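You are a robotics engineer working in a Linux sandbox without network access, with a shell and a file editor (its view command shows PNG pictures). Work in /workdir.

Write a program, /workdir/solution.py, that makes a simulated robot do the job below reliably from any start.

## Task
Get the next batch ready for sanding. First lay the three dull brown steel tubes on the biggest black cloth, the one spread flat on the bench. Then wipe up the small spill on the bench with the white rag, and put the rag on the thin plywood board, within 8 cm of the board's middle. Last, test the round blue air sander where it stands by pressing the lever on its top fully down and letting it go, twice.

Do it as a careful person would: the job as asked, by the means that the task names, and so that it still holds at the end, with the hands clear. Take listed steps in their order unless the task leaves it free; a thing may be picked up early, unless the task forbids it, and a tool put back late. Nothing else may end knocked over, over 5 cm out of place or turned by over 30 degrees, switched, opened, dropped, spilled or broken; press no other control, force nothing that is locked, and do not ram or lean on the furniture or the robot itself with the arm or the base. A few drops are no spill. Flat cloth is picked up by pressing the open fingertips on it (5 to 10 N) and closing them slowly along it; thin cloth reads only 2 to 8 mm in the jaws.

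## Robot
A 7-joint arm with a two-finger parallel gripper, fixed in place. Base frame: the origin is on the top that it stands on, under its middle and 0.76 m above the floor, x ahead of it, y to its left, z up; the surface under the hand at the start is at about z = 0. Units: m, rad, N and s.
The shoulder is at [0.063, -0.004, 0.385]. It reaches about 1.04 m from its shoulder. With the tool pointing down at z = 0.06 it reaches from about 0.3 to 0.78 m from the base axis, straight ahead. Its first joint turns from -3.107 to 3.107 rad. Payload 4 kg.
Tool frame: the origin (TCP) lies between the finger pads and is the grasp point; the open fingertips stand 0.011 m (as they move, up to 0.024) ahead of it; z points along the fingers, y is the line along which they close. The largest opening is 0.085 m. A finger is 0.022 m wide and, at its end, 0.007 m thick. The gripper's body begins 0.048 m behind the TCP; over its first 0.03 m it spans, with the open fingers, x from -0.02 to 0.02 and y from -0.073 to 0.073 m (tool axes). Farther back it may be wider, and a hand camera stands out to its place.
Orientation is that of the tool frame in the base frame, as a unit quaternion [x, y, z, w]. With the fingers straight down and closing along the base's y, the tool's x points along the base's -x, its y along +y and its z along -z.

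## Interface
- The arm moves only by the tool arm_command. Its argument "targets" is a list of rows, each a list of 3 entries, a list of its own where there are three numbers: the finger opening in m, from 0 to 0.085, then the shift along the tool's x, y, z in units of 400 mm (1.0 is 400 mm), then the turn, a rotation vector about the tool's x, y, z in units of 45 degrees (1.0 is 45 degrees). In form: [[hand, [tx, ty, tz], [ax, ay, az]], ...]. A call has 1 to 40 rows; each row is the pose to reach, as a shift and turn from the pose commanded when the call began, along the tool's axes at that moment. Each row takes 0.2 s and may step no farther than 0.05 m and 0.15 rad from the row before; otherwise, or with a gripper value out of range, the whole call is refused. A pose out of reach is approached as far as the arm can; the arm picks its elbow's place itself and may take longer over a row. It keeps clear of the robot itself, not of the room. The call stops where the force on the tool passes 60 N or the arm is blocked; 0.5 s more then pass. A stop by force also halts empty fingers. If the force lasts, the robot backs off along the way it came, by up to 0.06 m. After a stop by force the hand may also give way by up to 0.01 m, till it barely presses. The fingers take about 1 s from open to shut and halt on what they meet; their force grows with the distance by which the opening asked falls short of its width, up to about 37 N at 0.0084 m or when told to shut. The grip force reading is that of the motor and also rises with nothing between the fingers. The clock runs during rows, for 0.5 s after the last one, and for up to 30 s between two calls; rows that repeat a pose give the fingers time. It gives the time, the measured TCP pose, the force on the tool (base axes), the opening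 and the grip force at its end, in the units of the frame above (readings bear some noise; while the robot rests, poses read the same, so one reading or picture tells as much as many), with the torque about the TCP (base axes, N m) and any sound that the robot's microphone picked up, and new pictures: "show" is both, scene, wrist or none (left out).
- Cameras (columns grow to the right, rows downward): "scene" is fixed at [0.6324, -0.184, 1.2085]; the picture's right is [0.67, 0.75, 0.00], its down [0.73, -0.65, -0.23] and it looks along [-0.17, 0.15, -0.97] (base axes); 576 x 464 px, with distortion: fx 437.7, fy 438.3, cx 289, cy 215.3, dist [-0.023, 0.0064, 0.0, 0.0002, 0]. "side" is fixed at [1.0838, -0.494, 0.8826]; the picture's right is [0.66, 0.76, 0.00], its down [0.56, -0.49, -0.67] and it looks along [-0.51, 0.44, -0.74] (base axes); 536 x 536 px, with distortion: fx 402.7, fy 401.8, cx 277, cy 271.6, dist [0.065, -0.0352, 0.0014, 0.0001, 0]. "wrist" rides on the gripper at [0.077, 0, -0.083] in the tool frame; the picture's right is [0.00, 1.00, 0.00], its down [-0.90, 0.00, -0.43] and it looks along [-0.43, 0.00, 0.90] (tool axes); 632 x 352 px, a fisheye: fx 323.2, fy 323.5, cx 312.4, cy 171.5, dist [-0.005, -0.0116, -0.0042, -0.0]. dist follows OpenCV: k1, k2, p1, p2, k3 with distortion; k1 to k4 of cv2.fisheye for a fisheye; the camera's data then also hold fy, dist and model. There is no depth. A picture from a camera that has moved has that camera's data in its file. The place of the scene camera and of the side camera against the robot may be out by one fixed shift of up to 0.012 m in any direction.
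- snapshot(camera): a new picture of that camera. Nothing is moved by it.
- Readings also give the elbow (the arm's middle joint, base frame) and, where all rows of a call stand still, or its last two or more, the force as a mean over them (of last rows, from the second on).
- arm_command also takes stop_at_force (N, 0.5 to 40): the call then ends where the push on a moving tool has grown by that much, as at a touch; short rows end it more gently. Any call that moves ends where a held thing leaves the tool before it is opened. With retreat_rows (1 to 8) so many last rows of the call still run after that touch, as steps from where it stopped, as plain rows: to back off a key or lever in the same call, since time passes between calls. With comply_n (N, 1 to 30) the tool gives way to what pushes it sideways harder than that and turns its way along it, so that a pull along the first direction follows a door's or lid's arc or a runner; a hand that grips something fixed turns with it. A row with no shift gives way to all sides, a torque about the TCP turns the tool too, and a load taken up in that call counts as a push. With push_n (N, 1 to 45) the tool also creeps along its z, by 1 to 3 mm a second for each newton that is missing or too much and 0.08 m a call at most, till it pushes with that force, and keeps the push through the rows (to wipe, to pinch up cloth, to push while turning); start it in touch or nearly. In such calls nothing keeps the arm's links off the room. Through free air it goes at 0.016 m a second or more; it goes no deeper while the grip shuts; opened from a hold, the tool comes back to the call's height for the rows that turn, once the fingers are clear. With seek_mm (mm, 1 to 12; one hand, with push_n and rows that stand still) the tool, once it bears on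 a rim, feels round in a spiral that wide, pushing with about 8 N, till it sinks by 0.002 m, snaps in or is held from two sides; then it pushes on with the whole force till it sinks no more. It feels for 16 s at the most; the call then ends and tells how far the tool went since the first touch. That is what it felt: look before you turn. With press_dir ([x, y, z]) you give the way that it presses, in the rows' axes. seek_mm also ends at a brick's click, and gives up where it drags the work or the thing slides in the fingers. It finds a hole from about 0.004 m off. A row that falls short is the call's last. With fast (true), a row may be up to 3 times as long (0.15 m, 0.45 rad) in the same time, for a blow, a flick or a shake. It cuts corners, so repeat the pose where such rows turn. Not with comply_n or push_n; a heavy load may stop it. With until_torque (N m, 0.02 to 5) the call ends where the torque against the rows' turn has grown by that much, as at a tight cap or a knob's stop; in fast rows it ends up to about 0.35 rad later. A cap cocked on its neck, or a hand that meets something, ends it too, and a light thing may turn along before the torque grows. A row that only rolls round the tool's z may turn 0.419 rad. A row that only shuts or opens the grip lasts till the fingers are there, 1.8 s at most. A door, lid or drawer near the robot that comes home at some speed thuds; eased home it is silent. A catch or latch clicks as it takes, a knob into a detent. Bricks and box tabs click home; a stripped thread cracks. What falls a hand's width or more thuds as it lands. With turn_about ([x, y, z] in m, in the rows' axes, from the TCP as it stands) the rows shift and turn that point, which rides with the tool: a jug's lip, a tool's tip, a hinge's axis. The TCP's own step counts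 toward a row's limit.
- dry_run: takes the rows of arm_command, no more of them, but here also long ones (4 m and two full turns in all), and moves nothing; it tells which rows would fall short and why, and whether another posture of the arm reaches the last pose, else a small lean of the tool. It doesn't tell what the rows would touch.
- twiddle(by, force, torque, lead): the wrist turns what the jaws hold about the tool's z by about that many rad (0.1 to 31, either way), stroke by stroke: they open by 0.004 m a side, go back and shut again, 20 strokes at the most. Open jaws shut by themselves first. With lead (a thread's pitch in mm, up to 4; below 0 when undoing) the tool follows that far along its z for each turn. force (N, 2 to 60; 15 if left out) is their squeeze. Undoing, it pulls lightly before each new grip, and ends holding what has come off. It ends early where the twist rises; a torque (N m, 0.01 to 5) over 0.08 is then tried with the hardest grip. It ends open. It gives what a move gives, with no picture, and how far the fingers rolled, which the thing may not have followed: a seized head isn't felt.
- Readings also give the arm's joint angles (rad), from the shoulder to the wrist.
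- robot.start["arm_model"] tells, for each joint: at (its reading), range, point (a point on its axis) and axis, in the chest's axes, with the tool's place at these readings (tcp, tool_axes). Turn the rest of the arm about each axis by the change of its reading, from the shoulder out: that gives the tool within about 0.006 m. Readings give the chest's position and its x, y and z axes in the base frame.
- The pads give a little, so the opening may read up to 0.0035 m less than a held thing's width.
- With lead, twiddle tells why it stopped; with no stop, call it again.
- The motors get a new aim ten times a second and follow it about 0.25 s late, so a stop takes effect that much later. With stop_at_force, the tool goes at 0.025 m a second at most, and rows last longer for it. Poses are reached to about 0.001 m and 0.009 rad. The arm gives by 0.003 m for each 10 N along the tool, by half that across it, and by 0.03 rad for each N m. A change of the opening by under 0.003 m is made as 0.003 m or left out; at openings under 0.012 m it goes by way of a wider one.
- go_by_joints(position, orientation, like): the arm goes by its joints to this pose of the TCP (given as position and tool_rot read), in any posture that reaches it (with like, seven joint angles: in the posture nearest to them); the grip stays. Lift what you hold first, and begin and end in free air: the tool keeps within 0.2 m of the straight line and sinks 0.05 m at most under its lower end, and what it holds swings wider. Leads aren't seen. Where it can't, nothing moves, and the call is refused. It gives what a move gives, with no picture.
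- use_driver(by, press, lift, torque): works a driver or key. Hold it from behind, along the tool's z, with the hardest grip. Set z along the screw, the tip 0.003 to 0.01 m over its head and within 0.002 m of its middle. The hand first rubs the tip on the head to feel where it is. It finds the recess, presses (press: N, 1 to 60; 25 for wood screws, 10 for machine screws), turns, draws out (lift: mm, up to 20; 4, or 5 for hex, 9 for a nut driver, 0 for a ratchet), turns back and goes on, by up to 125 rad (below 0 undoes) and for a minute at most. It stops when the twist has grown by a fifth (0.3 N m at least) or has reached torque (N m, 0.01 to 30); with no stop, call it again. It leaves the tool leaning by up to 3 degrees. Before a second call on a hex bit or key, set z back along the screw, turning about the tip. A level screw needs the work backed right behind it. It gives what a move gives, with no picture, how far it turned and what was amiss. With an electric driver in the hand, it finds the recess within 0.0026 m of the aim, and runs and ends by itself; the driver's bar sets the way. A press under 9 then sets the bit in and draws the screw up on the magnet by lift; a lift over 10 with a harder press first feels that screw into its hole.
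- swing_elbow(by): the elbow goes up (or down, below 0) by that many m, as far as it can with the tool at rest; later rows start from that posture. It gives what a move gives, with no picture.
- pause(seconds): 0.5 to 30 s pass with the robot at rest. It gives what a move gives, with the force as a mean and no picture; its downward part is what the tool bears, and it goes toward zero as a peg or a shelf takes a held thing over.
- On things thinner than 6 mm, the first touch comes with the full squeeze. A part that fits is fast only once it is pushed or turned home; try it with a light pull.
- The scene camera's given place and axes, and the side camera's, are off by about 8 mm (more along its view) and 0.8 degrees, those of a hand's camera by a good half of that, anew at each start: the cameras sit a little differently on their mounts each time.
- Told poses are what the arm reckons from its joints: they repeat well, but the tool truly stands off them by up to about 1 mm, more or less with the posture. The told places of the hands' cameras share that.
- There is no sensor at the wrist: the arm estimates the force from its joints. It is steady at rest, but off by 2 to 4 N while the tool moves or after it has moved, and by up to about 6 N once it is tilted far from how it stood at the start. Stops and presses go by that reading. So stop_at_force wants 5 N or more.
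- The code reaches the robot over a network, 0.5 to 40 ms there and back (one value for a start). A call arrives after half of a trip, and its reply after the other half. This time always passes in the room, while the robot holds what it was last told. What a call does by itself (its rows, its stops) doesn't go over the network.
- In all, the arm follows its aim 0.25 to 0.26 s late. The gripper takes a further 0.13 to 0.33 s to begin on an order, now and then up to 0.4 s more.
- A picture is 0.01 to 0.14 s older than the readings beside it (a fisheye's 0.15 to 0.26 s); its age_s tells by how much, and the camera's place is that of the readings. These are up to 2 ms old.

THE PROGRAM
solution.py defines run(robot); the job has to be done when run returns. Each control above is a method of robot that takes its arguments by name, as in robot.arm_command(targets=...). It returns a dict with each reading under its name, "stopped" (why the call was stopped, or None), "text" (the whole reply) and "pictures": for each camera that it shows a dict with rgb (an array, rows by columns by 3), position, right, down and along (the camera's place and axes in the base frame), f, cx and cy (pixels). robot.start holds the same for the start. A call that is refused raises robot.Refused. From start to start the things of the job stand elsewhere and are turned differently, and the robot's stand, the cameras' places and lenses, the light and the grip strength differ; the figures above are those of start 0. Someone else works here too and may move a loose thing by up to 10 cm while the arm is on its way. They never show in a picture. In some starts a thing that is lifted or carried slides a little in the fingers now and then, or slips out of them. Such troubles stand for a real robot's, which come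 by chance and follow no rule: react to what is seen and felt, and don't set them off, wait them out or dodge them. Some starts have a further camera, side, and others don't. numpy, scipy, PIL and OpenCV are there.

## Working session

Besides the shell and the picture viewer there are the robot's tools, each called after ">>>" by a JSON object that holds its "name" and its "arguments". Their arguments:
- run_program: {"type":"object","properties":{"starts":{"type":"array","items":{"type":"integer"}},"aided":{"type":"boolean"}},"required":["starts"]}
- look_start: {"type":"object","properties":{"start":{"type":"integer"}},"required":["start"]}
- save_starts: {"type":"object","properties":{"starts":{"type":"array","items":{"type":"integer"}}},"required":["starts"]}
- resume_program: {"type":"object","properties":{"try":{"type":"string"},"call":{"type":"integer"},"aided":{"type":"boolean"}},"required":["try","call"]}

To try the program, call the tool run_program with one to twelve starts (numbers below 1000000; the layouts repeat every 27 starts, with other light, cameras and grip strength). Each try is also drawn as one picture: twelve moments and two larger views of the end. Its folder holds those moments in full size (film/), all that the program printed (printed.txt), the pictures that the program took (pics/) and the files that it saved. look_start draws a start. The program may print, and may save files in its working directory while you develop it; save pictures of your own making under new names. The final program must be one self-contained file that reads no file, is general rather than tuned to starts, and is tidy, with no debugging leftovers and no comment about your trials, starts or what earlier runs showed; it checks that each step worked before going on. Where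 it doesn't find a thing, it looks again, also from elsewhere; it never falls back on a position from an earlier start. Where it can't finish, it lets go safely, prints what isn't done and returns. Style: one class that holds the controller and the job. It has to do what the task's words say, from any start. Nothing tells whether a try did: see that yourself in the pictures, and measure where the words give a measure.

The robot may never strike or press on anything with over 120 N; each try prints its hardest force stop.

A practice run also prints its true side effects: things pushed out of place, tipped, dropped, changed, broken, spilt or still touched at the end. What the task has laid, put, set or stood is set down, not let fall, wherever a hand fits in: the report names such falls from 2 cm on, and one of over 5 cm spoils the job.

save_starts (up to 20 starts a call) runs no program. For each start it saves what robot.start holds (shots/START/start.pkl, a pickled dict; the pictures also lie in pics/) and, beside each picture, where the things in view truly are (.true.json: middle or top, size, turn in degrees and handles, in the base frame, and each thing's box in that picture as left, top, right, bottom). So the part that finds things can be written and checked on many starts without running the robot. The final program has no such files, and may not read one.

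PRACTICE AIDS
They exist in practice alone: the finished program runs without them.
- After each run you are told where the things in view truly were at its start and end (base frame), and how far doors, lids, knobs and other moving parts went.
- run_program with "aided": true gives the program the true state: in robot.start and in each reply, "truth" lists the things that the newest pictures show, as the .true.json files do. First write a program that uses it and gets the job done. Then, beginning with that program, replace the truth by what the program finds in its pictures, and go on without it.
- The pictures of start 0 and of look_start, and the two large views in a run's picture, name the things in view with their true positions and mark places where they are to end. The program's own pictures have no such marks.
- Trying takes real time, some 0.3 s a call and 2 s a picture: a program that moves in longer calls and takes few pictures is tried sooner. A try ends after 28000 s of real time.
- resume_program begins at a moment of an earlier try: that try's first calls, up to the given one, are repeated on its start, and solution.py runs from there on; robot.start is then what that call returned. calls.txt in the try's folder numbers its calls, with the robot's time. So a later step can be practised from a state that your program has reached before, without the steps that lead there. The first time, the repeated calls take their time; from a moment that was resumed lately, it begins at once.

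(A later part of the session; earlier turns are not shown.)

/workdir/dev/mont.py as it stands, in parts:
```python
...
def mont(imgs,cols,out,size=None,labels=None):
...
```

View /workdir/view/a.jpg

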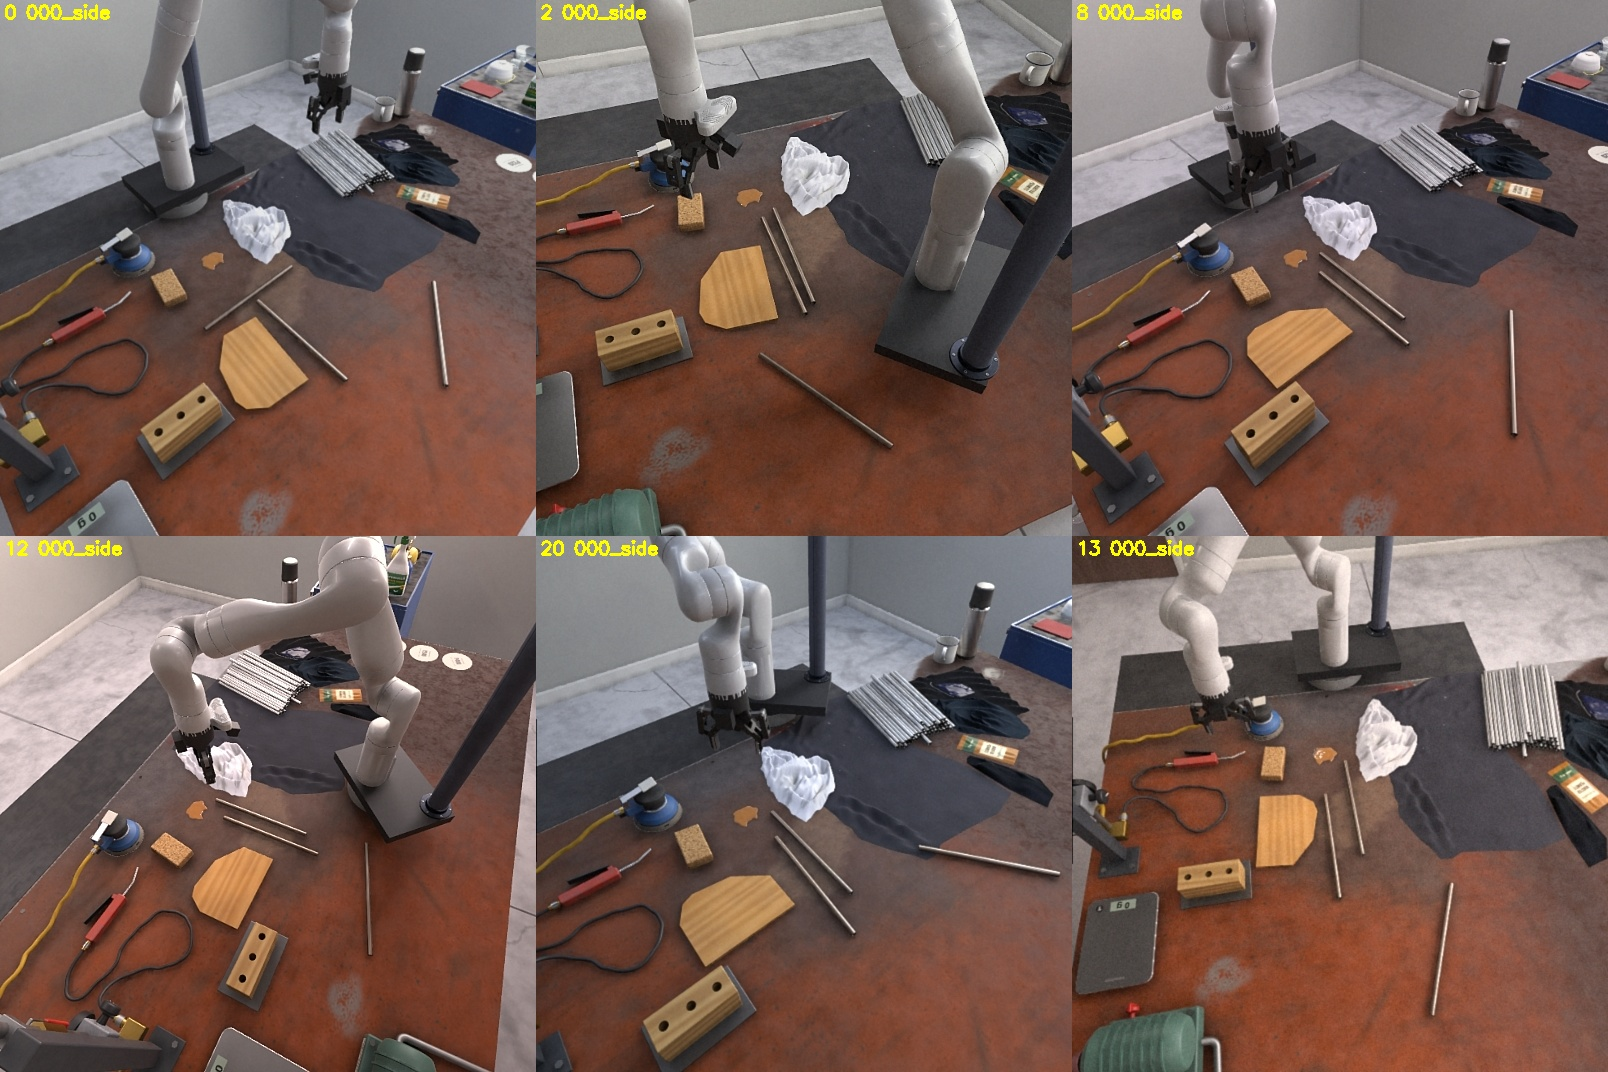

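View /workdir/view/b.jpg

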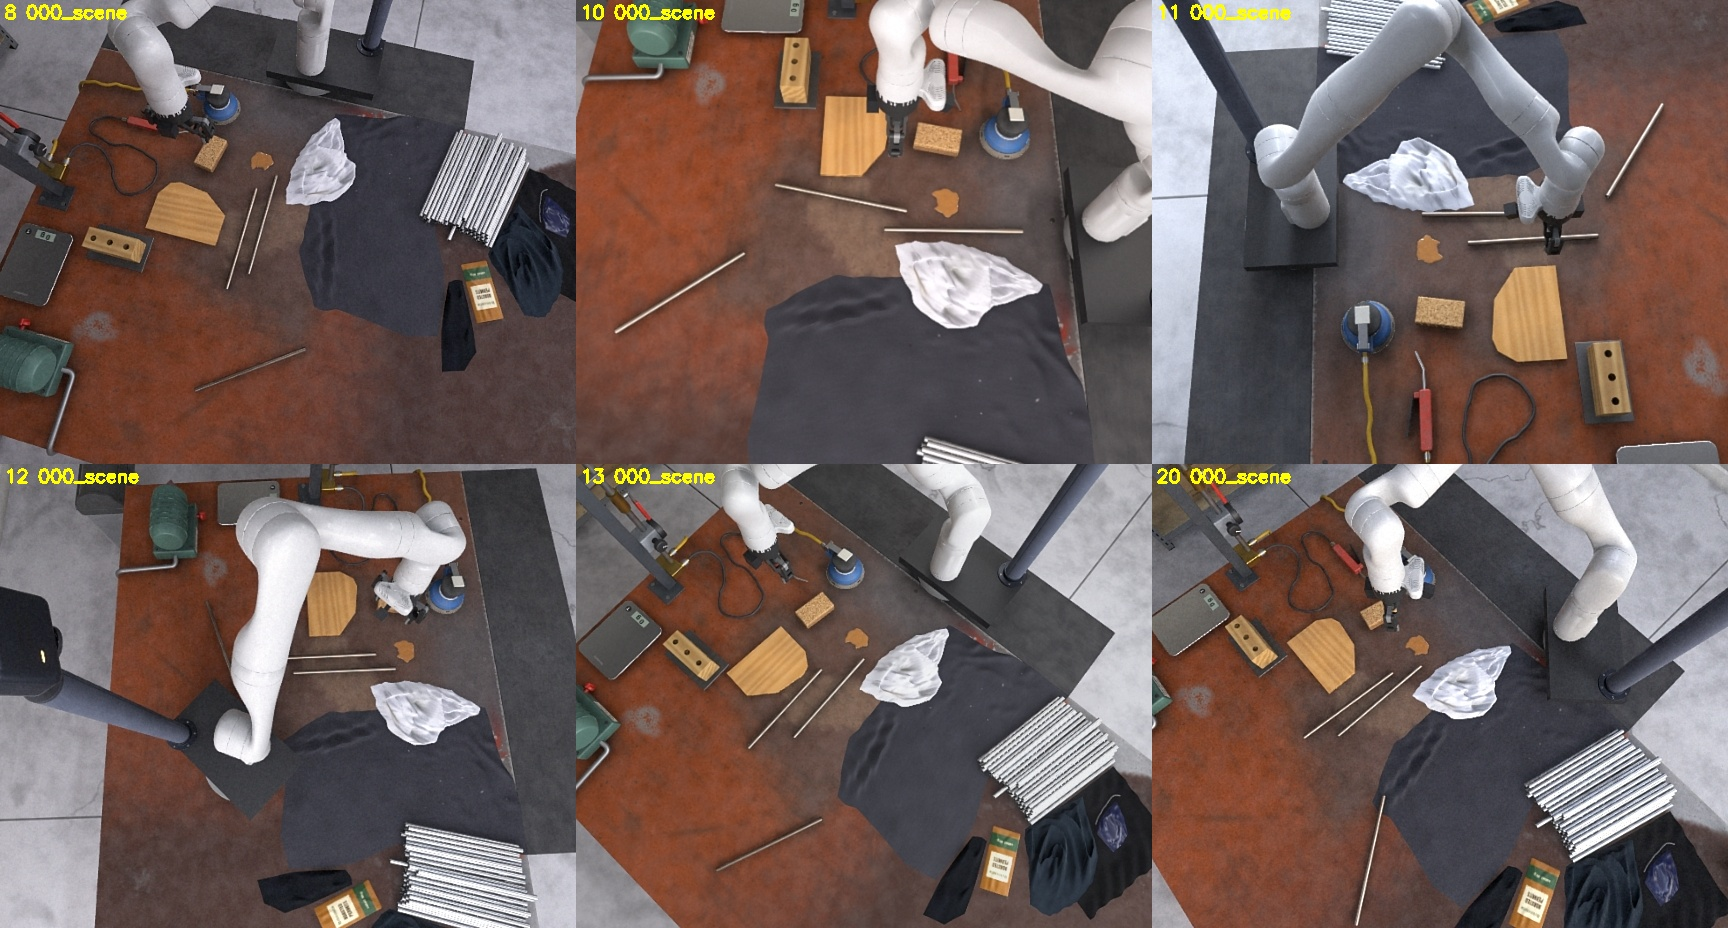

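View /workdir/view/c.jpg

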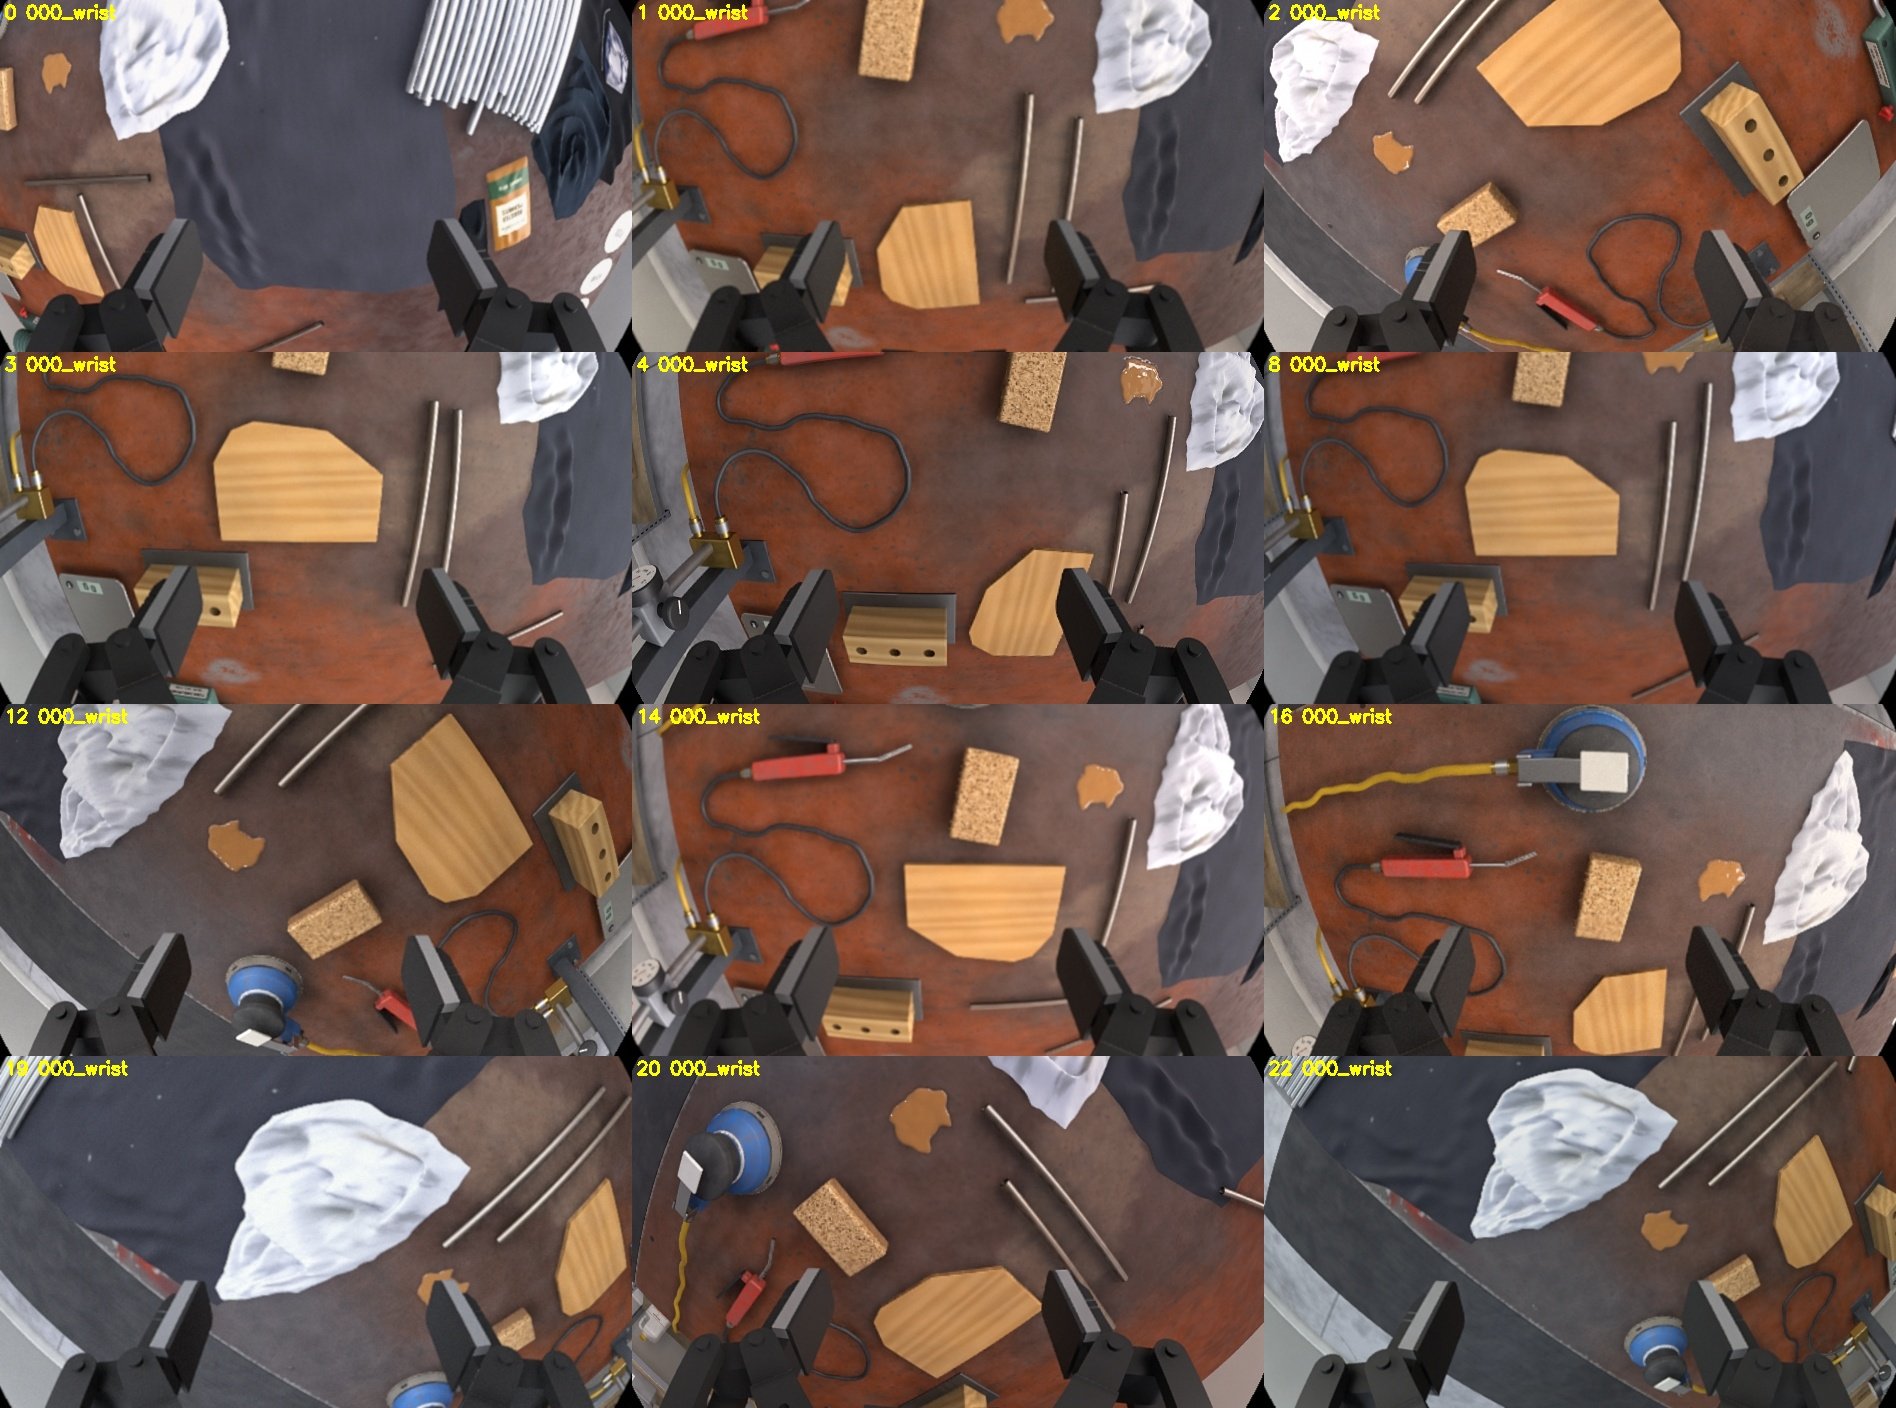

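```bash
cd /workdir; cat > dev/geo.py <<'E'
import numpy as np, cv2, pickle, json
def load(i): return pickle.load(open(f'/workdir/shots/{i}/start.pkl','rb'))
def truth(i):
    T={}
    import glob
    for f in glob.glob(f'/workdir/shots/{i}/pics/*.true.json'):
        for t in json.load(open(f))['things']: T[(t['name'],tuple(t['centre']))]=t
    return list(T.values())
def loadpic(base):
    p=json.load(open(base+'.json'))
    for k in ('position','right','down','along','dist'): p[k]=np.array(p[k],float)
    import os
    f=base+'.png' if os.path.exists(base+'.png') else base+'.jpg'
    p['rgb']=cv2.imread(f)[:,:,::-1].copy(); return p
def project(p,P):
    P=np.asarray(P,float); d=P-p['position']
    x,y,z=d@p['right'],d@p['down'],d@p['along']
    k=p['dist']
    if p['model']=='fisheye':
        r=np.hypot(x,y)+1e-12; t=np.arctan2(r,z); t2=t*t
        s=t*(1+t2*(k[0]+t2*(k[1]+t2*(k[2]+t2*k[3]))))/r
        a,b=x*s,y*s; ok=t<1.15
    else:
        z=np.maximum(z,1e-3); a,b=x/z,y/z; r2=a*a+b*b; s=1+r2*(k[0]+r2*(k[1]+r2*k[4])); ok=r2<1.3
        a,b=a*s+2*k[2]*a*b+k[3]*(r2+2*a*a), b*s+k[2]*(r2+2*b*b)+2*k[3]*a*b
    uv=np.stack([p['f']*a+p['cx'],p['fy']*b+p['cy']],-1)
    return np.where(ok[...,None],uv,-1000)
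def ray(p,uv):
    uv=np.asarray(uv,float).reshape(-1,1,2); K=np.array([[p['f'],0,p['cx']],[0,p['fy'],p['cy']],[0,0,1]])
    n=(cv2.fisheye.undistortPoints(uv,K,np.array(p['dist'],float)) if p['model']=='fisheye' else cv2.undistortPoints(uv,K,np.array(p['dist'],float))).reshape(-1,2)
    d=n[:,:1]*p['right']+n[:,1:]*p['down']+p['along']; return d/np.linalg.norm(d,axis=1,keepdims=True)
def tri(obs):
    A=np.zeros((3,3));b=np.zeros(3)
    for p,uv in obs:
        d=ray(p,uv)[0];M=np.eye(3)-np.outer(d,d);A+=M;b+=M@p['position']
    return np.linalg.solve(A,b)
def ortho(p,z=0,x=(-0.3,1.3),y=(-0.9,0.9),res=0.002):
    X,Y=np.meshgrid(np.arange(*x,res),np.arange(*y,res),indexing='ij')
    uv=project(p,np.stack([X,Y,np.full_like(X,z)],-1)).astype(np.float32)
    return cv2.remap(p['rgb'],uv[...,0],uv[...,1],cv2.INTER_LINEAR)
E
python3 - <<'E'
import sys; sys.path.insert(0,'dev')
from geo import *; from mont import mont
ims=[];lab=[]
for i,c in [(2,'side'),(12,'side'),(11,'scene'),(5,'scene'),(2,'scene'),(13,'side')]:
    p=load(i)['pictures'][c]
    o=ortho(p,0.10,(-0.3,0.3),(-0.3,0.3),0.00125)[:,:,::-1].copy()
    for k in range(0,480,80):
        cv2.line(o,(k,0),(k,479),(0,255,0),1);cv2.line(o,(0,k),(479,k),(0,255,0),1)
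    ims.append(o);lab.append(f'{i}{c}')
mont(ims,3,'view/a.jpg',labels=lab)
E
```

```text
(no output)
```

View /workdir/view/a.jpg

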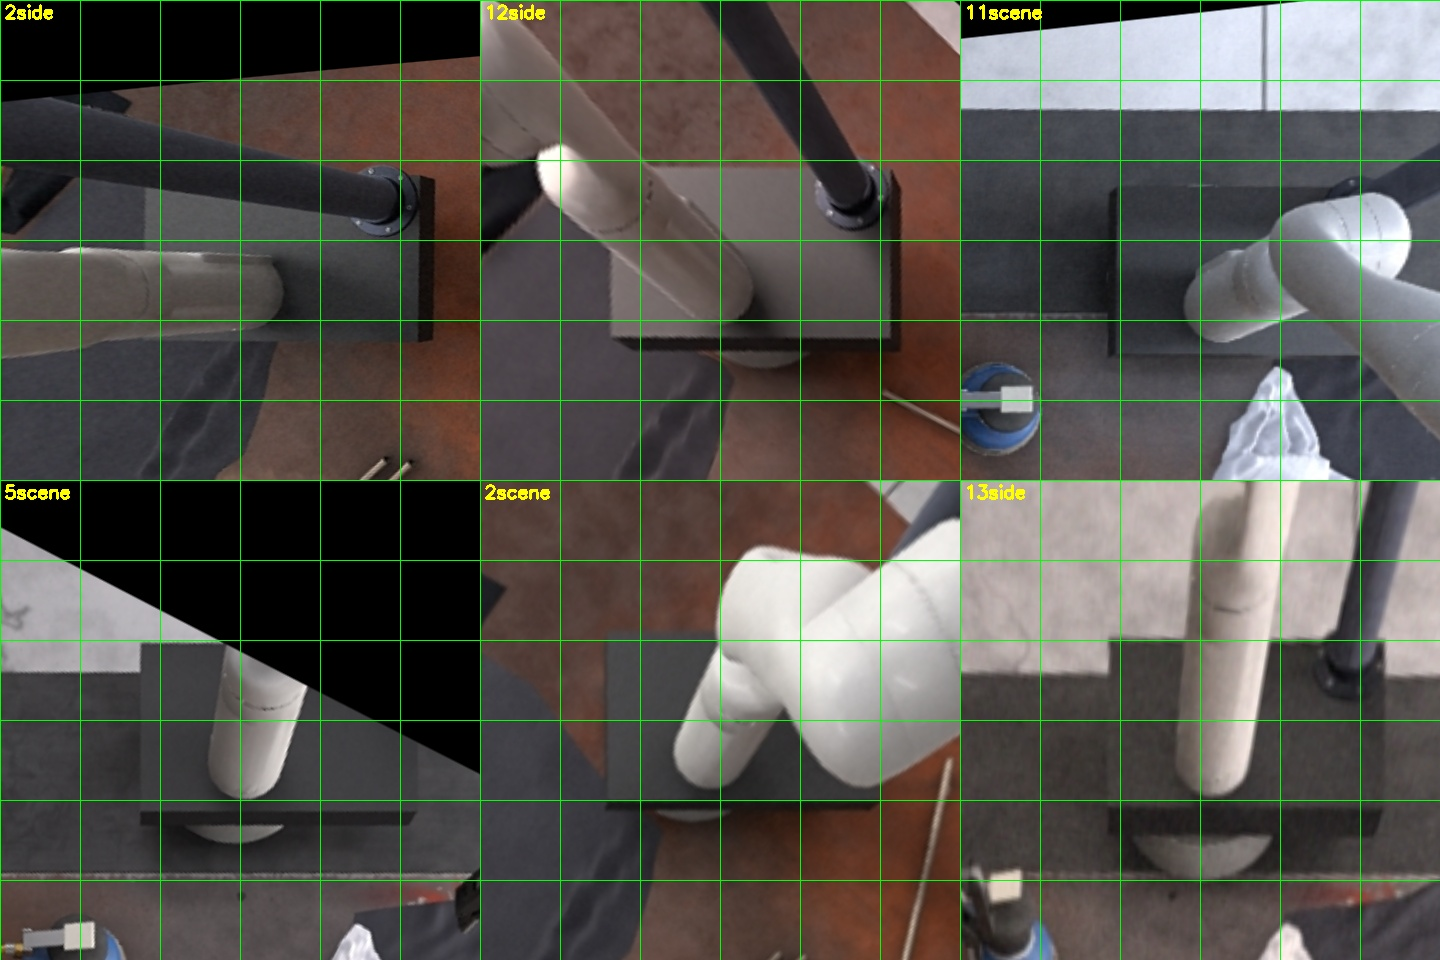

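```bash
cd /workdir; python3 - <<'E'
import sys; sys.path.insert(0,'dev')
from geo import *
for i in [0,1,2,4,6,7,9,15,17,34]:
    s=load(i);p=s['position'];print(i,round(np.arctan2(p[1],p[0]-.06),2),s['joint angles'],s['elbow'])
m=s['arm_model'];P=np.array(m['point']);print(np.linalg.norm(P[3]-P[1]),np.linalg.norm(P[5]-P[3]),np.linalg.norm(m['tcp']-P[5]))
from scipy.spatial.transform import Rotation as R
for i in range(0,40,5):
    s=load(i);w=s['pictures']['wrist'];r=R.from_quat(s['tool_rot']).inv()
    print(i,r.apply(w['position']-s['position']).round(4),r.apply(w['along']).round(3),r.apply(w['right']).round(3),w['f'],w['cx'],w['cy'],s['pictures']['scene']['f'],s['pictures']['side']['position'],s['pictures']['side']['f'])
for i in range(27):
    o=[]
    for t in truth(i):
        if t['name'].startswith('dull'):
            c=np.array(t['centre'][:2])-[.06,0];r=np.linalg.norm(c);a=(t['yaw']-np.degrees(np.arctan2(c[1],c[0]))+90)%180-90
            if r>0.7 or r<0.36:o.append((round(r,3),round(a)))
    print(i,[(float(a),b) for a,b in o],end='; ')
E
```

```text
0 0.78 [0.682, 0.436, -0.141, 1.599, 0.066, 1.112, 2.3] [0.2011, 0.1071, 0.7668]
1 -0.36 [0.059, 0.593, 0.705, 1.48, -0.398, 1.216, -2.442] [0.2991, 0.0071, 0.731]
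2 0.3 [-0.199, 0.62, -0.829, 1.518, 0.475, 1.215, 2.436] [0.295, -0.0548, 0.7301]
4 -0.75 [-0.7, 0.527, 0.087, 1.473, -0.049, 1.145, -2.347] [0.2188, -0.141, 0.7479]
6 -0.12 [0.403, 0.654, 0.843, 1.669, -0.545, 1.068, -2.534] [0.302, 0.095, 0.7159]
7 0.18 [-0.34, 0.73, -0.897, 1.566, 0.607, 1.147, 2.447] [0.318, -0.0999, 0.7019]
9 -0.08 [0.508, 0.532, 0.93, 1.587, -0.443, 1.248, -2.642] [0.2539, 0.099, 0.745]
15 -0.03 [-0.62, 0.869, -1.126, 1.529, 0.81, 1.264, 2.52] [0.313, -0.192, 0.6609]
17 0.15 [-0.396, 0.792, -0.939, 1.606, 0.698, 1.11, 2.416] [0.3299, -0.1219, 0.6839]
34 -0.0 [-0.66, 0.782, -1.143, 1.66, 0.756, 1.21, 2.478] [0.285, -0.1859, 0.688]
0.42086556048220436 0.3144312484470969 0.3095002100160838
0 [ 0.0771  0.0004 -0.083 ] [-0.43   0.002  0.903] [ 0.     1.    -0.002] 323.2 312.4 171.5 437.7 [ 1.0838 -0.494   0.8826] 402.7
5 [ 0.0767  0.     -0.0829] [-0.429 -0.001  0.903] [0.    1.    0.001] 323.2 312.4 171.5 486.9 [0.7669 0.6745 0.9105] 470.1
10 [ 0.0772 -0.0002 -0.0829] [-0.431 -0.001  0.902] [0.001 1.    0.001] 323.2 312.4 171.5 527.4 [ 0.22   -0.7747  0.844 ] 416.6
15 [ 0.0768 -0.     -0.083 ] [-0.43  -0.003  0.903] [0.    1.    0.004] 323.2 312.4 171.5 477.4 [0.7377 0.8208 1.2307] 614.8
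20 [ 0.0765  0.     -0.0828] [-0.431 -0.001  0.902] [0.002 1.    0.002] 323.2 312.4 171.5 376.8 [1.2236 0.317  0.844 ] 418.5
25 [ 0.0774  0.0002 -0.083 ] [-0.431  0.002  0.902] [ 0.001  1.    -0.001] 323.2 312.4 171.5 450.7 [1.1227 0.6001 0.7567] 503.0
30 [ 0.0772  0.0006 -0.083 ] [-0.429  0.     0.903] [ 0.  1. -0.] 323.2 312.4 171.5 451.8 [ 0.0084 -0.5872  0.8854] 533.4
35 [ 0.0774  0.0004 -0.0827] [-0.432  0.002  0.902] [ 0.001  1.    -0.002] 323.2 312.4 171.5 326.9 [ 1.2834 -0.1969  0.8838] 450.2
0 [(0.888, -65)]; 1 [(0.855, 79)]; 2 [(0.343, -80), (0.344, -47), (0.354, -51)]; 3 [(0.826, -82)]; 4 [(0.861, 5)]; 5 [(0.837, 19)]; 6 [(0.815, 79), (0.721, 10)]; 7 [(0.849, 35), (0.723, -86)]; 8 [(0.932, -60)]; 9 [(0.91, -90)]; 10 [(0.928, 26), (0.307, 2)]; 11 [(0.839, 42)]; 12 [(0.35, 0), (0.359, -39), (0.354, -51)]; 13 [(0.952, -32)]; 14 [(0.782, -73)]; 15 [(0.82, 33)]; 16 [(0.854, -59)]; 17 [(0.865, -25)]; 18 [(0.848, -63)]; 19 [(0.276, -52), (0.359, -39), (0.354, -51)]; 20 [(0.836, 32)]; 21 [(0.282, -76), (0.359, -39)]; 22 [(0.281, 84), (0.359, -39), (0.354, -51)]; 23 [(0.885, 76)]; 24 [(0.856, -44)]; 25 [(0.852, -25)]; 26 [(0.847, -85)]; 
```

```bash
cd /workdir; cat > dev/core.py <<'E'
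import numpy as np, cv2, pickle
from scipy.spatial.transform import Rotation as Rot
DOWN=Rot.from_rotvec([np.pi,0,0]); AXIS=np.array([0.06,0.0]); UP=np.array([0,0,1.0])
def rz(a): return Rot.from_rotvec([0,0,a])
class Arm:
    def __init__(s,robot):
        s.robot=robot; s.note(robot.start,True); s.open=min(0.085,robot.start['width']); s.truth={}; s.tr(robot.start)
    def tr(s,r):
        for t in r.get('truth') or []:
            if 'tube' not in t['name']: s.truth[t['name']]=t
    def note(s,r,sync):
        s.r=r
        if sync: s.p=np.array(r['position']); s.R=Rot.from_quat(r['tool_rot'])
    def send(s,poses,opening=None,tag='',**kw):
        ops=np.broadcast_to(s.open if opening is None else opening,len(poses))
        for i in range(0,len(poses),40):
            part=poses[i:i+40]; inv=s.R.inv()
            rows=[[float(o),(inv.apply(p-s.p)/0.4).tolist(),((inv*R).as_rotvec()/(np.pi/4)).tolist()] for (p,R),o in zip(part,ops[i:i+40])]
            k=dict(kw)
            if i+40<len(poses): k.pop('show',None)
            r=s.robot.arm_command(targets=rows,**k)
            s.p,s.R=part[-1]; s.open=float(ops[i:i+40][-1])
            err=np.array(r['position'])-s.p; ang=(Rot.from_quat(r['tool_rot'])*s.R.inv()).magnitude()
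            print(f"{tag} t={r['clock']} pos={r['position']} err={(err*1000).round(1)} ang={ang:.3f} F={r['wrist_force']} w={r['width']} g={r['grip_force']} q={r['joint angles']} stop={r['stopped']}")
            extra=[l for l in r['text'].split('\n') if l.split(':')[0] not in ('clock','position','tool_rot','wrist_force','moment','width','grip_force','joint angles','elbow','chest position','chest axes')]
            if extra: print('    ',extra)
            s.note(r,bool(r['stopped']) or 'push_n' in kw or np.linalg.norm(err)>0.01); s.tr(r)
            if r['stopped']: break
        return r
    def polar(s,p,R):
        d=p[:2]-AXIS; phi=np.arctan2(d[1],d[0]); L=rz(-phi)*R; z=L.apply(UP)
        ax=np.cross(-UP,z); n=np.linalg.norm(ax); t=ax/max(n,1e-9)*np.arctan2(n,-z[2])
        psi=(Rot.from_rotvec(-t)*L*DOWN.inv()).as_rotvec()[2]
        return np.array([phi,np.linalg.norm(d),p[2],t[0],t[1],psi])
    def pose(s,q):
        return np.array([AXIS[0]+q[1]*np.cos(q[0]),q[1]*np.sin(q[0]),q[2]]), rz(q[0])*Rot.from_rotvec([q[3],q[4],0])*rz(q[5])*DOWN
    def swing(s,p,R,step=0.04,turn=0.13,**kw):
        a,b=s.polar(s.p,s.R),s.polar(np.array(p,float),R)
        n=2
        while True:
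            P=[s.pose(a+(b-a)*t) for t in np.linspace(0,1,n+1)]
            m=max(max(np.linalg.norm(u[0]-v[0])/step,(u[1].inv()*v[1]).magnitude()/turn) for u,v in zip(P,P[1:]))
            if m<=1: break
            n=int(np.ceil(n*m))
        return s.send(P[1:],**kw)
    def line(s,p,step=0.03,hold=0,**kw):
        p=np.array(p,float); n=max(1,int(np.ceil(np.linalg.norm(p-s.p)/step)))
        return s.send([(s.p+(p-s.p)*min(1,k/n),s.R) for k in range(1,n+1+hold)],**kw)
    def grip(s,o,n=2,**kw): return s.send([(s.p,s.R)]*n,o,**kw)
def yawrot(a): return rz(a)*DOWN
E
cat > dev/e1.py <<'E'
def run(robot):
    a=Arm(robot)
    print([t['name'] for t in robot.start['truth']])
    for phi in (0.8,0.0,-0.8):
        a.swing(*a.pose([phi,0.55,0.48,0,-0.45,0]),opening=0.0 if phi==0 else 0.085,tag='survey')
        a.grip(a.open,show='both')
    # tube
    c=np.array([0.518,-0.081,0]);R=yawrot(np.radians(-87))
    a.swing(c+[0,0,0.2],R,opening=0.085,show='wrist',tag='over')
    a.line(c+[0,0,0.05],opening=0.04,tag='down')
    a.line(c+[0,0,0.015],step=0.005,stop_at_force=6,tag='touch',show='wrist')
    a.line(c+[0,0,0.0255],tag='up')
    a.grip(0,tag='grip')
    a.line(c+[0,0,0.1],tag='lift',hold=2,show='wrist')
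    g=np.array([0.47,0.36,0]);
    a.swing(g+[0,0,0.1],yawrot(0),tag='carry')
    a.line(g+[0,0,0.04],tag='down')
    a.line(g+[0,0,0.015],step=0.005,stop_at_force=6,tag='touch')
    a.grip(0.03,tag='open')
    a.line(g+[0,0,0.2],tag='lift',show='both')
    # rag
    c=np.array([0.31,0.085,0]);R=yawrot(0)
    a.swing(c+[0,0,0.25],R,opening=0.085,show='wrist',tag='over rag')
    a.line(c+[0,0,0.06],tag='down',opening=0.06,show='wrist')
    a.line(c+[0,0,0.005],step=0.005,stop_at_force=6,tag='touch',show='wrist')
    a.send([(a.p,a.R)]*14,np.r_[np.linspace(0.055,0,12),0,0],push_n=7,tag='pinch',show='wrist')
    a.line(c+[0,0,0.1],tag='lift',show='both')
    a.line(c+[0,0,0.28],tag='lift',show='both',hold=3)
    robot.snapshot(camera='side')
    print(a.truth)
E
cat dev/core.py dev/e1.py > solution.py
```

```text
(no output)
```

>>> {"name": "run_program", "arguments": {"starts": [0], "aided": true}}

```text
start 0: the program ran to its end; ended at 54 s after 24 calls; force stops 0; side effects: white rag is still touched; white rag was laid on the spill, not wiped over it; picture: runs/003_start0/film.png
truly, at the start (base frame, m): dull steel tube middle [0.922, 0.215, 0.006], turned 129.0 degrees; black work cloth middle [0.404, 0.318, 0.001], its own corners [[0.051, 0.54, 0.001], [0.105, 0.115, 0.001], [0.733, 0.19, 0.001], [0.725, 0.548, 0.001]], 100% lying open; dull steel tube middle [0.518, -0.081, 0.006], turned -87.0 degrees; dull steel tube middle [0.704, -0.077, 0.006], turned 1.0 degrees; white rag middle [0.278, 0.115, 0.011], its own corners [[0.121, 0.116, 0.002], [0.2, 0.057, 0.001], [0.452, 0.034, 0.001], [0.335, 0.219, 0.001]], 90% lying open; plywood offcut middle [0.686, -0.212, 0.005], turned 85.0 degrees; sander lever middle [0.18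, -0.271, 0.107], turned to -11.0 degrees (shut -11.0, open 1.0); sanded steel tube middle [0.229, 0.487, 0.018], turned -13.0 degrees; sanded steel tube middle [0.24, 0.498, 0.018], turned -13.0 degrees; sanded steel tube middle [0.234, 0.479, 0.007], turned -13.0 degrees; sanded steel tube middle [0.245, 0.531, 0.028], turned -13.0 degrees; sanded steel tube middle [0.248, 0.503, 0.007], turned -13.0 degrees; sanded steel tube middle [0.238, 0.512, 0.018], turned -13.0 degrees; sanded steel tube middle [0.24, 0.525, 0.017], turned -13.0 degrees; sanded steel tube middle [0.24, 0.538, 0.017], turned -13.0 degrees; sanded steel tube middle [0.233, 0.554, 0.017], turned -14.0 degrees
truly, at the end (base frame, m): dull steel tube middle [0.922, 0.215, 0.006], turned 129.0 degrees; black work cloth middle [0.403, 0.314, 0.001], its own corners [[0.052, 0.536, 0.001], [0.106, 0.112, 0.001], [0.731, 0.188, 0.001], [0.722, 0.546, 0.001]], 100% lying open; dull steel tube middle [0.469, 0.357, 0.007], turned 0.0 degrees; dull steel tube middle [0.692, -0.077, 0.006], turned 1.0 degrees; white rag middle [0.294, 0.067, 0.226], its own corners [[0.219, -0.033, 0.175], [0.282, -0.001, 0.244], [0.417, 0.004, 0.233], [0.324, 0.14, 0.158]], 56% lying open; plywood offcut middle [0.686, -0.212, 0.005], turned 85.0 degrees; sander lever middle [0.18, -0.271, 0.107], turned to -11.0 degrees (shut -11.0, open 1.0); sanding block middle [0.35, -0.24, 0.015], turned -10.0 degrees; air sander middle [0.18, -0.284, 0.058], turned -90.0 degrees
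truly, parts that move: sander lever turns from -11 (shut) to 1 (open) degrees: -11 at the start, -11 to -11 on the way, -11 at the end; red air valve turns from 90 (shut) to 0 (open) degrees: 0 at the start, 0 to 0 on the way, 0 at the end; pressure knob turns from 0 (shut) to 270 (open) degrees: 210 at the start, 210 to 210 on the way, 210 at the end; sander pad turns from 0 (shut) to 360 (open) degrees: -0 at the start, -0 to -0 on the way, -0 at the end
 0.037, 0.38] stop=None
     ["joints allow a turn about the tool's z of: [4.189, -4.887]"]
lift t=53.7 pos=[0.3108, 0.0845, 0.2781] err=[ 0.8 -0.5 -1.9] ang=0.002 F=[-0.3, -0.3, 1.2] w=0.002 g=36.3 q=[0.948, 0.084, 0.684, 2.264, -0.077, 0.81, -0.215] stop=None
     ['mean force: [-0.27, -0.28, 1.62]', "joints allow a turn about the tool's z of: [4.363, -3.316]"]
{'black work cloth': {'name': 'black work cloth', 'centre': [0.403, 0.314, 0.001], 'corners': [[0.731, 0.188, 0.001], [0.722, 0.546, 0.001], [0.052, 0.536, 0.001], [0.106, 0.112, 0.001]], 'top_z': 0.013, 'own_corners': [[0.052, 0.536, 0.001], [0.106, 0.112, 0.001], [0.731, 0.188, 0.001], [0.722, 0.546, 0.001]], 'lies_open': 1.0}, 'white rag': {'name': 'white rag', 'centre': [0.294, 0.067, 0.226], 'corners': [[0.417, 0.004, 0.233], [0.403, 0.125, 0.206], [0.242, 0.11, 0.2], [0.22, -0.033, 0.175]], 'top_z': 0.28, 'own_corners': [[0.22, -0.033, 0.175], [0.282, -0.001, 0.244], [0.417, 0.004, 0.233], [0.324, 0.141, 0.158]], 'lies_open': 0.55}, 'plywood offcut': {'name': 'plywood offcut', 'centre': [0.686, -0.212, 0.005], 'size': [0.167, 0.222, 0.009], 'yaw': 85.0, 'tilt': 0, 'foot_top_z': [0.0, 0.009]}, 'sander lever': {'name': 'sander lever', 'centre': [0.18, -0.271, 0.107], 'moves': 'turns', 'axis': [-1.0, 0.0, 0.0], 'pivot': [0.18, -0.322, 0.097], 'now': -11.0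, 'shut_open': [-11.0, 1.0]}, 'red air valve': {'name': 'red air valve', 'centre': [0.506, -0.67, 0.309], 'handles': [[0.506, -0.67, 0.295]], 'moves': 'turns', 'axis': [1.0, 0.0, 0.0], 'pivot': [0.52, -0.67, 0.365], 'now': 0.0, 'shut_open': [90.0, 0.0]}, 'pressure knob': {'name': 'pressure knob', 'centre': [0.536, -0.623, 0.218], 'handles': [[0.536, -0.618, 0.218]], 'moves': 'turns', 'axis': [0.0, -1.0, 0.0], 'pivot': [0.536, -0.646, 0.218], 'now': 210.0, 'shut_open': [0.0, 270.0]}, 'sanding block': {'name': 'sanding block', 'centre': [0.35, -0.24, 0.015], 'size': [0.11, 0.062, 0.03], 'yaw': -10.0, 'tilt': 0, 'foot_top_z': [0.0, 0.03]}, 'air sander': {'name': 'air sander', 'centre': [0.18, -0.284, 0.058], 'size': [0.159, 0.111, 0.084], 'yaw': -90.0, 'tilt': 0, 'foot_top_z': [0.016, 0.1]}, 'sander pad': {'name': 'sander pad', 'centre': [0.18, -0.26, 0.008], 'moves': 'turns', 'axis': [0.0, 0.0, 1.0], 'pivot': [0.18, -0.26, 0.001], 'now': -0.0, 'shut_open': [0.0, 360.0]}, 'used P240 sanding disc': {'name': 'used P240 sanding disc', 'centre': [0.18, -0.26, 0.0], 'size': [0.125, 0.125, 0.001], 'yaw': -90.0, 'tilt': 180, 'foot_top_z': [0.0, 0.001]}}
```

```bash
cd /workdir; grep -v "joints allow" runs/003_start0/printed.txt | cut -c1-230 | head -40; ls runs/003_start0 runs/003_start0/pics runs/003_start0/film | tr '\n' ' '
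```

```text
['dull steel tube', 'black work cloth', 'dull steel tube', 'dull steel tube', 'white rag', 'plywood offcut', 'sander lever', 'sanded steel tube', 'sanded steel tube', 'sanded steel tube', 'sanded steel tube', 'sanded steel tube', 
survey t=4.3 pos=[0.4431, 0.3946, 0.4803] err=[-0.1  0.1  0.3] ang=0.005 F=[1.2, 1.9, 2.2] w=0.0852 g=0.0 q=[1.012, 0.246, 0.288, 1.44, -0.11, 1.018, 0.084] stop=None
 t=5.3 pos=[0.4429, 0.3946, 0.4804] err=[-0.3  0.1  0.4] ang=0.003 F=[1.3, 1.9, 2.0] w=0.0852 g=0.0 q=[1.012, 0.246, 0.286, 1.442, -0.108, 1.016, 0.086] stop=None
survey t=8.2 pos=[0.6092, -0.0003, 0.4801] err=[-0.8 -0.3  0.1] ang=0.000 F=[1.4, 1.0, 1.7] w=0.0 g=30.2 q=[0.438, 0.262, 0.595, 1.45, -0.225, 1.03, 0.18] stop=None
 t=9.1 pos=[0.6094, 0.0005, 0.4802] err=[-0.6  0.5  0.2] ang=0.003 F=[1.4, 1.0, 1.7] w=0.0 g=29.8 q=[0.44, 0.262, 0.595, 1.45, -0.222, 1.03, 0.178] stop=None
survey t=11.8 pos=[0.4422, -0.3948, 0.4797] err=[-1.  -0.3 -0.3] ang=0.008 F=[2.0, 1.7, 1.2] w=0.0848 g=0.1 q=[-0.173, 0.307, 0.89, 1.452, -0.37, 1.066, 0.297] stop=None
 t=12.8 pos=[0.4426, -0.3943, 0.4799] err=[-0.6  0.2 -0.1] ang=0.004 F=[2.0, 1.7, 1.1] w=0.0848 g=0.1 q=[-0.168, 0.307, 0.892, 1.452, -0.367, 1.065, 0.293] stop=None
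over t=15.8 pos=[0.5168, -0.0806, 0.1994] err=[-1.2  0.4 -0.6] ang=0.006 F=[-0.2, 0.8, 2.1] w=0.0848 g=0.0 q=[0.368, 0.742, 0.864, 1.765, -0.67, 0.96, -0.744] stop=None
down t=17.6 pos=[0.5172, -0.0806, 0.0498] err=[-0.8  0.4 -0.2] ang=0.003 F=[0.5, 0.5, 1.3] w=0.04 g=0.0 q=[0.227, 0.997, 0.634, 1.813, -0.934, 0.667, -0.546] stop=None
touch t=19.4 pos=[0.5174, -0.081, 0.0295] err=[-0.6  0.  14.5] ang=0.001 F=[0.2, -0.4, 1.7] w=0.04 g=0.7 q=[0.215, 1.038, 0.611, 1.81, -0.986, 0.634, -0.506] stop=stopped in row 6: the force on the tool changed by as much as was a
up t=20.1 pos=[0.5186, -0.0818, 0.0291] err=[ 0.6 -0.8  3.6] ang=0.007 F=[-1.5, -0.3, 8.4] w=0.0404 g=0.6 q=[0.211, 1.037, 0.606, 1.81, -0.993, 0.625, -0.499] stop=None
grip t=21.8 pos=[0.5225, -0.0819, 0.0309] err=[ 4.5 -0.9  5.4] ang=0.016 F=[3.5, -0.7, 10.3] w=0.012 g=36.6 q=[0.204, 1.033, 0.602, 1.805, -0.995, 0.627, -0.494] stop=None
lift t=23.4 pos=[0.5175, -0.081, 0.0996] err=[-0.5  0.  -0.4] ang=0.004 F=[-0.8, -0.2, 0.4] w=0.012 g=37.0 q=[0.278, 0.909, 0.719, 1.813, -0.848, 0.761, -0.613] stop=None
carry t=26.5 pos=[0.4705, 0.3604, 0.0996] err=[ 0.5  0.4 -0.4] ang=0.007 F=[-0.5, 0.6, -0.1] w=0.012 g=37.2 q=[0.97, 0.949, 0.442, 1.494, -0.492, 0.812, -0.351] stop=None
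down t=27.6 pos=[0.4708, 0.3604, 0.0405] err=[0.8 0.4 0.5] ang=0.004 F=[0.0, 0.9, 0.4] w=0.012 g=36.7 q=[0.939, 1.052, 0.387, 1.491, -0.529, 0.705, -0.326] stop=None
touch t=28.9 pos=[0.4713, 0.3602, 0.0318] err=[ 1.3  0.2 16.8] ang=0.004 F=[-0.7, 0.4, 0.7] w=0.0116 g=36.4 q=[0.934, 1.068, 0.38, 1.487, -0.532, 0.691, -0.323] stop=stopped in row 4: the force on the tool changed by as much as wa
open t=30.2 pos=[0.4714, 0.3602, 0.0318] err=[0.1 0.  0. ] ang=0.000 F=[-0.9, 0.2, 0.4] w=0.0296 g=0.1 q=[0.934, 1.068, 0.38, 1.487, -0.532, 0.691, -0.323] stop=None
lift t=32.1 pos=[0.4693, 0.3595, 0.2005] err=[-0.7 -0.5  0.5] ang=0.002 F=[-0.8, 0.8, 0.3] w=0.0296 g=0.0 q=[0.988, 0.785, 0.476, 1.445, -0.391, 1.005, -0.426] stop=None
over rag t=34.6 pos=[0.3097, 0.0841, 0.2491] err=[-0.3 -0.9 -0.9] ang=0.005 F=[0.1, 1.9, 1.1] w=0.0852 g=0.0 q=[0.86, 0.157, 0.618, 2.32, -0.145, 0.696, -0.138] stop=None
down t=36.5 pos=[0.3097, 0.0851, 0.0587] err=[-0.3  0.1 -1.3] ang=0.000 F=[-0.4, 0.4, 1.0] w=0.0604 g=0.0 q=[0.232, 0.799, -0.122, 2.461, -0.649, -0.145, 0.326] stop=None
touch t=39.0 pos=[0.3104, 0.0847, 0.0206] err=[ 0.4 -0.3 15.6] ang=0.005 F=[0.4, 0.0, 2.3] w=0.0604 g=0.0 q=[0.148, 0.955, -0.222, 2.443, -0.634, -0.304, 0.332] stop=stopped in row 10: the force on the tool changed by as much as w
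pinch t=49.5 pos=[0.3109, 0.0855, 0.0259] err=[0.5 0.8 5.3] ang=0.004 F=[-0.4, 2.5, 7.0] w=0.006 g=5.5 q=[0.157, 0.935, -0.216, 2.447, -0.637, -0.291, 0.332] stop=None
lift t=51.2 pos=[0.3097, 0.0842, 0.0981] err=[-0.3 -0.8 -1.9] ang=0.002 F=[0.3, -0.2, 0.6] w=0.002 g=36.7 q=[0.342, 0.641, 0.035, 2.47, -0.696, 0.037, 0.38] stop=None
lift t=53.7 pos=[0.3108, 0.0845, 0.2781] err=[ 0.8 -0.5 -1.9] ang=0.002 F=[-0.3, -0.3, 1.2] w=0.002 g=36.3 q=[0.948, 0.084, 0.684, 2.264, -0.077, 0.81, -0.215] stop=None
{'black work cloth': {'name': 'black work cloth', 'centre': [0.403, 0.314, 0.001], 'corners': [[0.731, 0.188, 0.001], [0.722, 0.546, 0.001], [0.052, 0.536, 0.001], [0.106, 0.112, 0.001]], 'top_z': 0.013, 'own_corners': [[0.052, 0.
runs/003_start0: calls.txt film film.png pics printed.txt solution.py  runs/003_start0/film: 00_0s.png 01_5s.png 02_9s.png 03_13s.png 04_19s.png 05_26s.png 06_32s.png 07_39s.png 08_50s.png 09_51s.png 10_54s.png 11_54s.png  runs/003_start0/pics: 000_scene.json 000_scene.png 000_side.json 000_side.png 000_wrist.json 000_wrist.png 002_scene.json 002_scene.png 002_wrist.json 002_wrist.png 004_scene.json 004_scene.png 004_wrist.json 004_wrist.png 006_scene.json 006_scene.png 006_wrist.json 006_wrist.png 007_wrist.json 007_wrist.png 009_wrist.json 009_wrist.png 013_wrist.json 013_wrist.png 019_scene.json 019_scene.png 019_wrist.json 019_wrist.png 020_wrist.json 020_wrist.png 021_wrist.json 021_wrist.png 022_wrist.json 022_wrist.png 024_wrist.json 024_wrist.png 026_scene.json 026_scene.png 026_wrist.json 026_wrist.png 027_scene.json 027_scene.png 027_wrist.json 027_wrist.png 028_side.json 028_side.png 
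```

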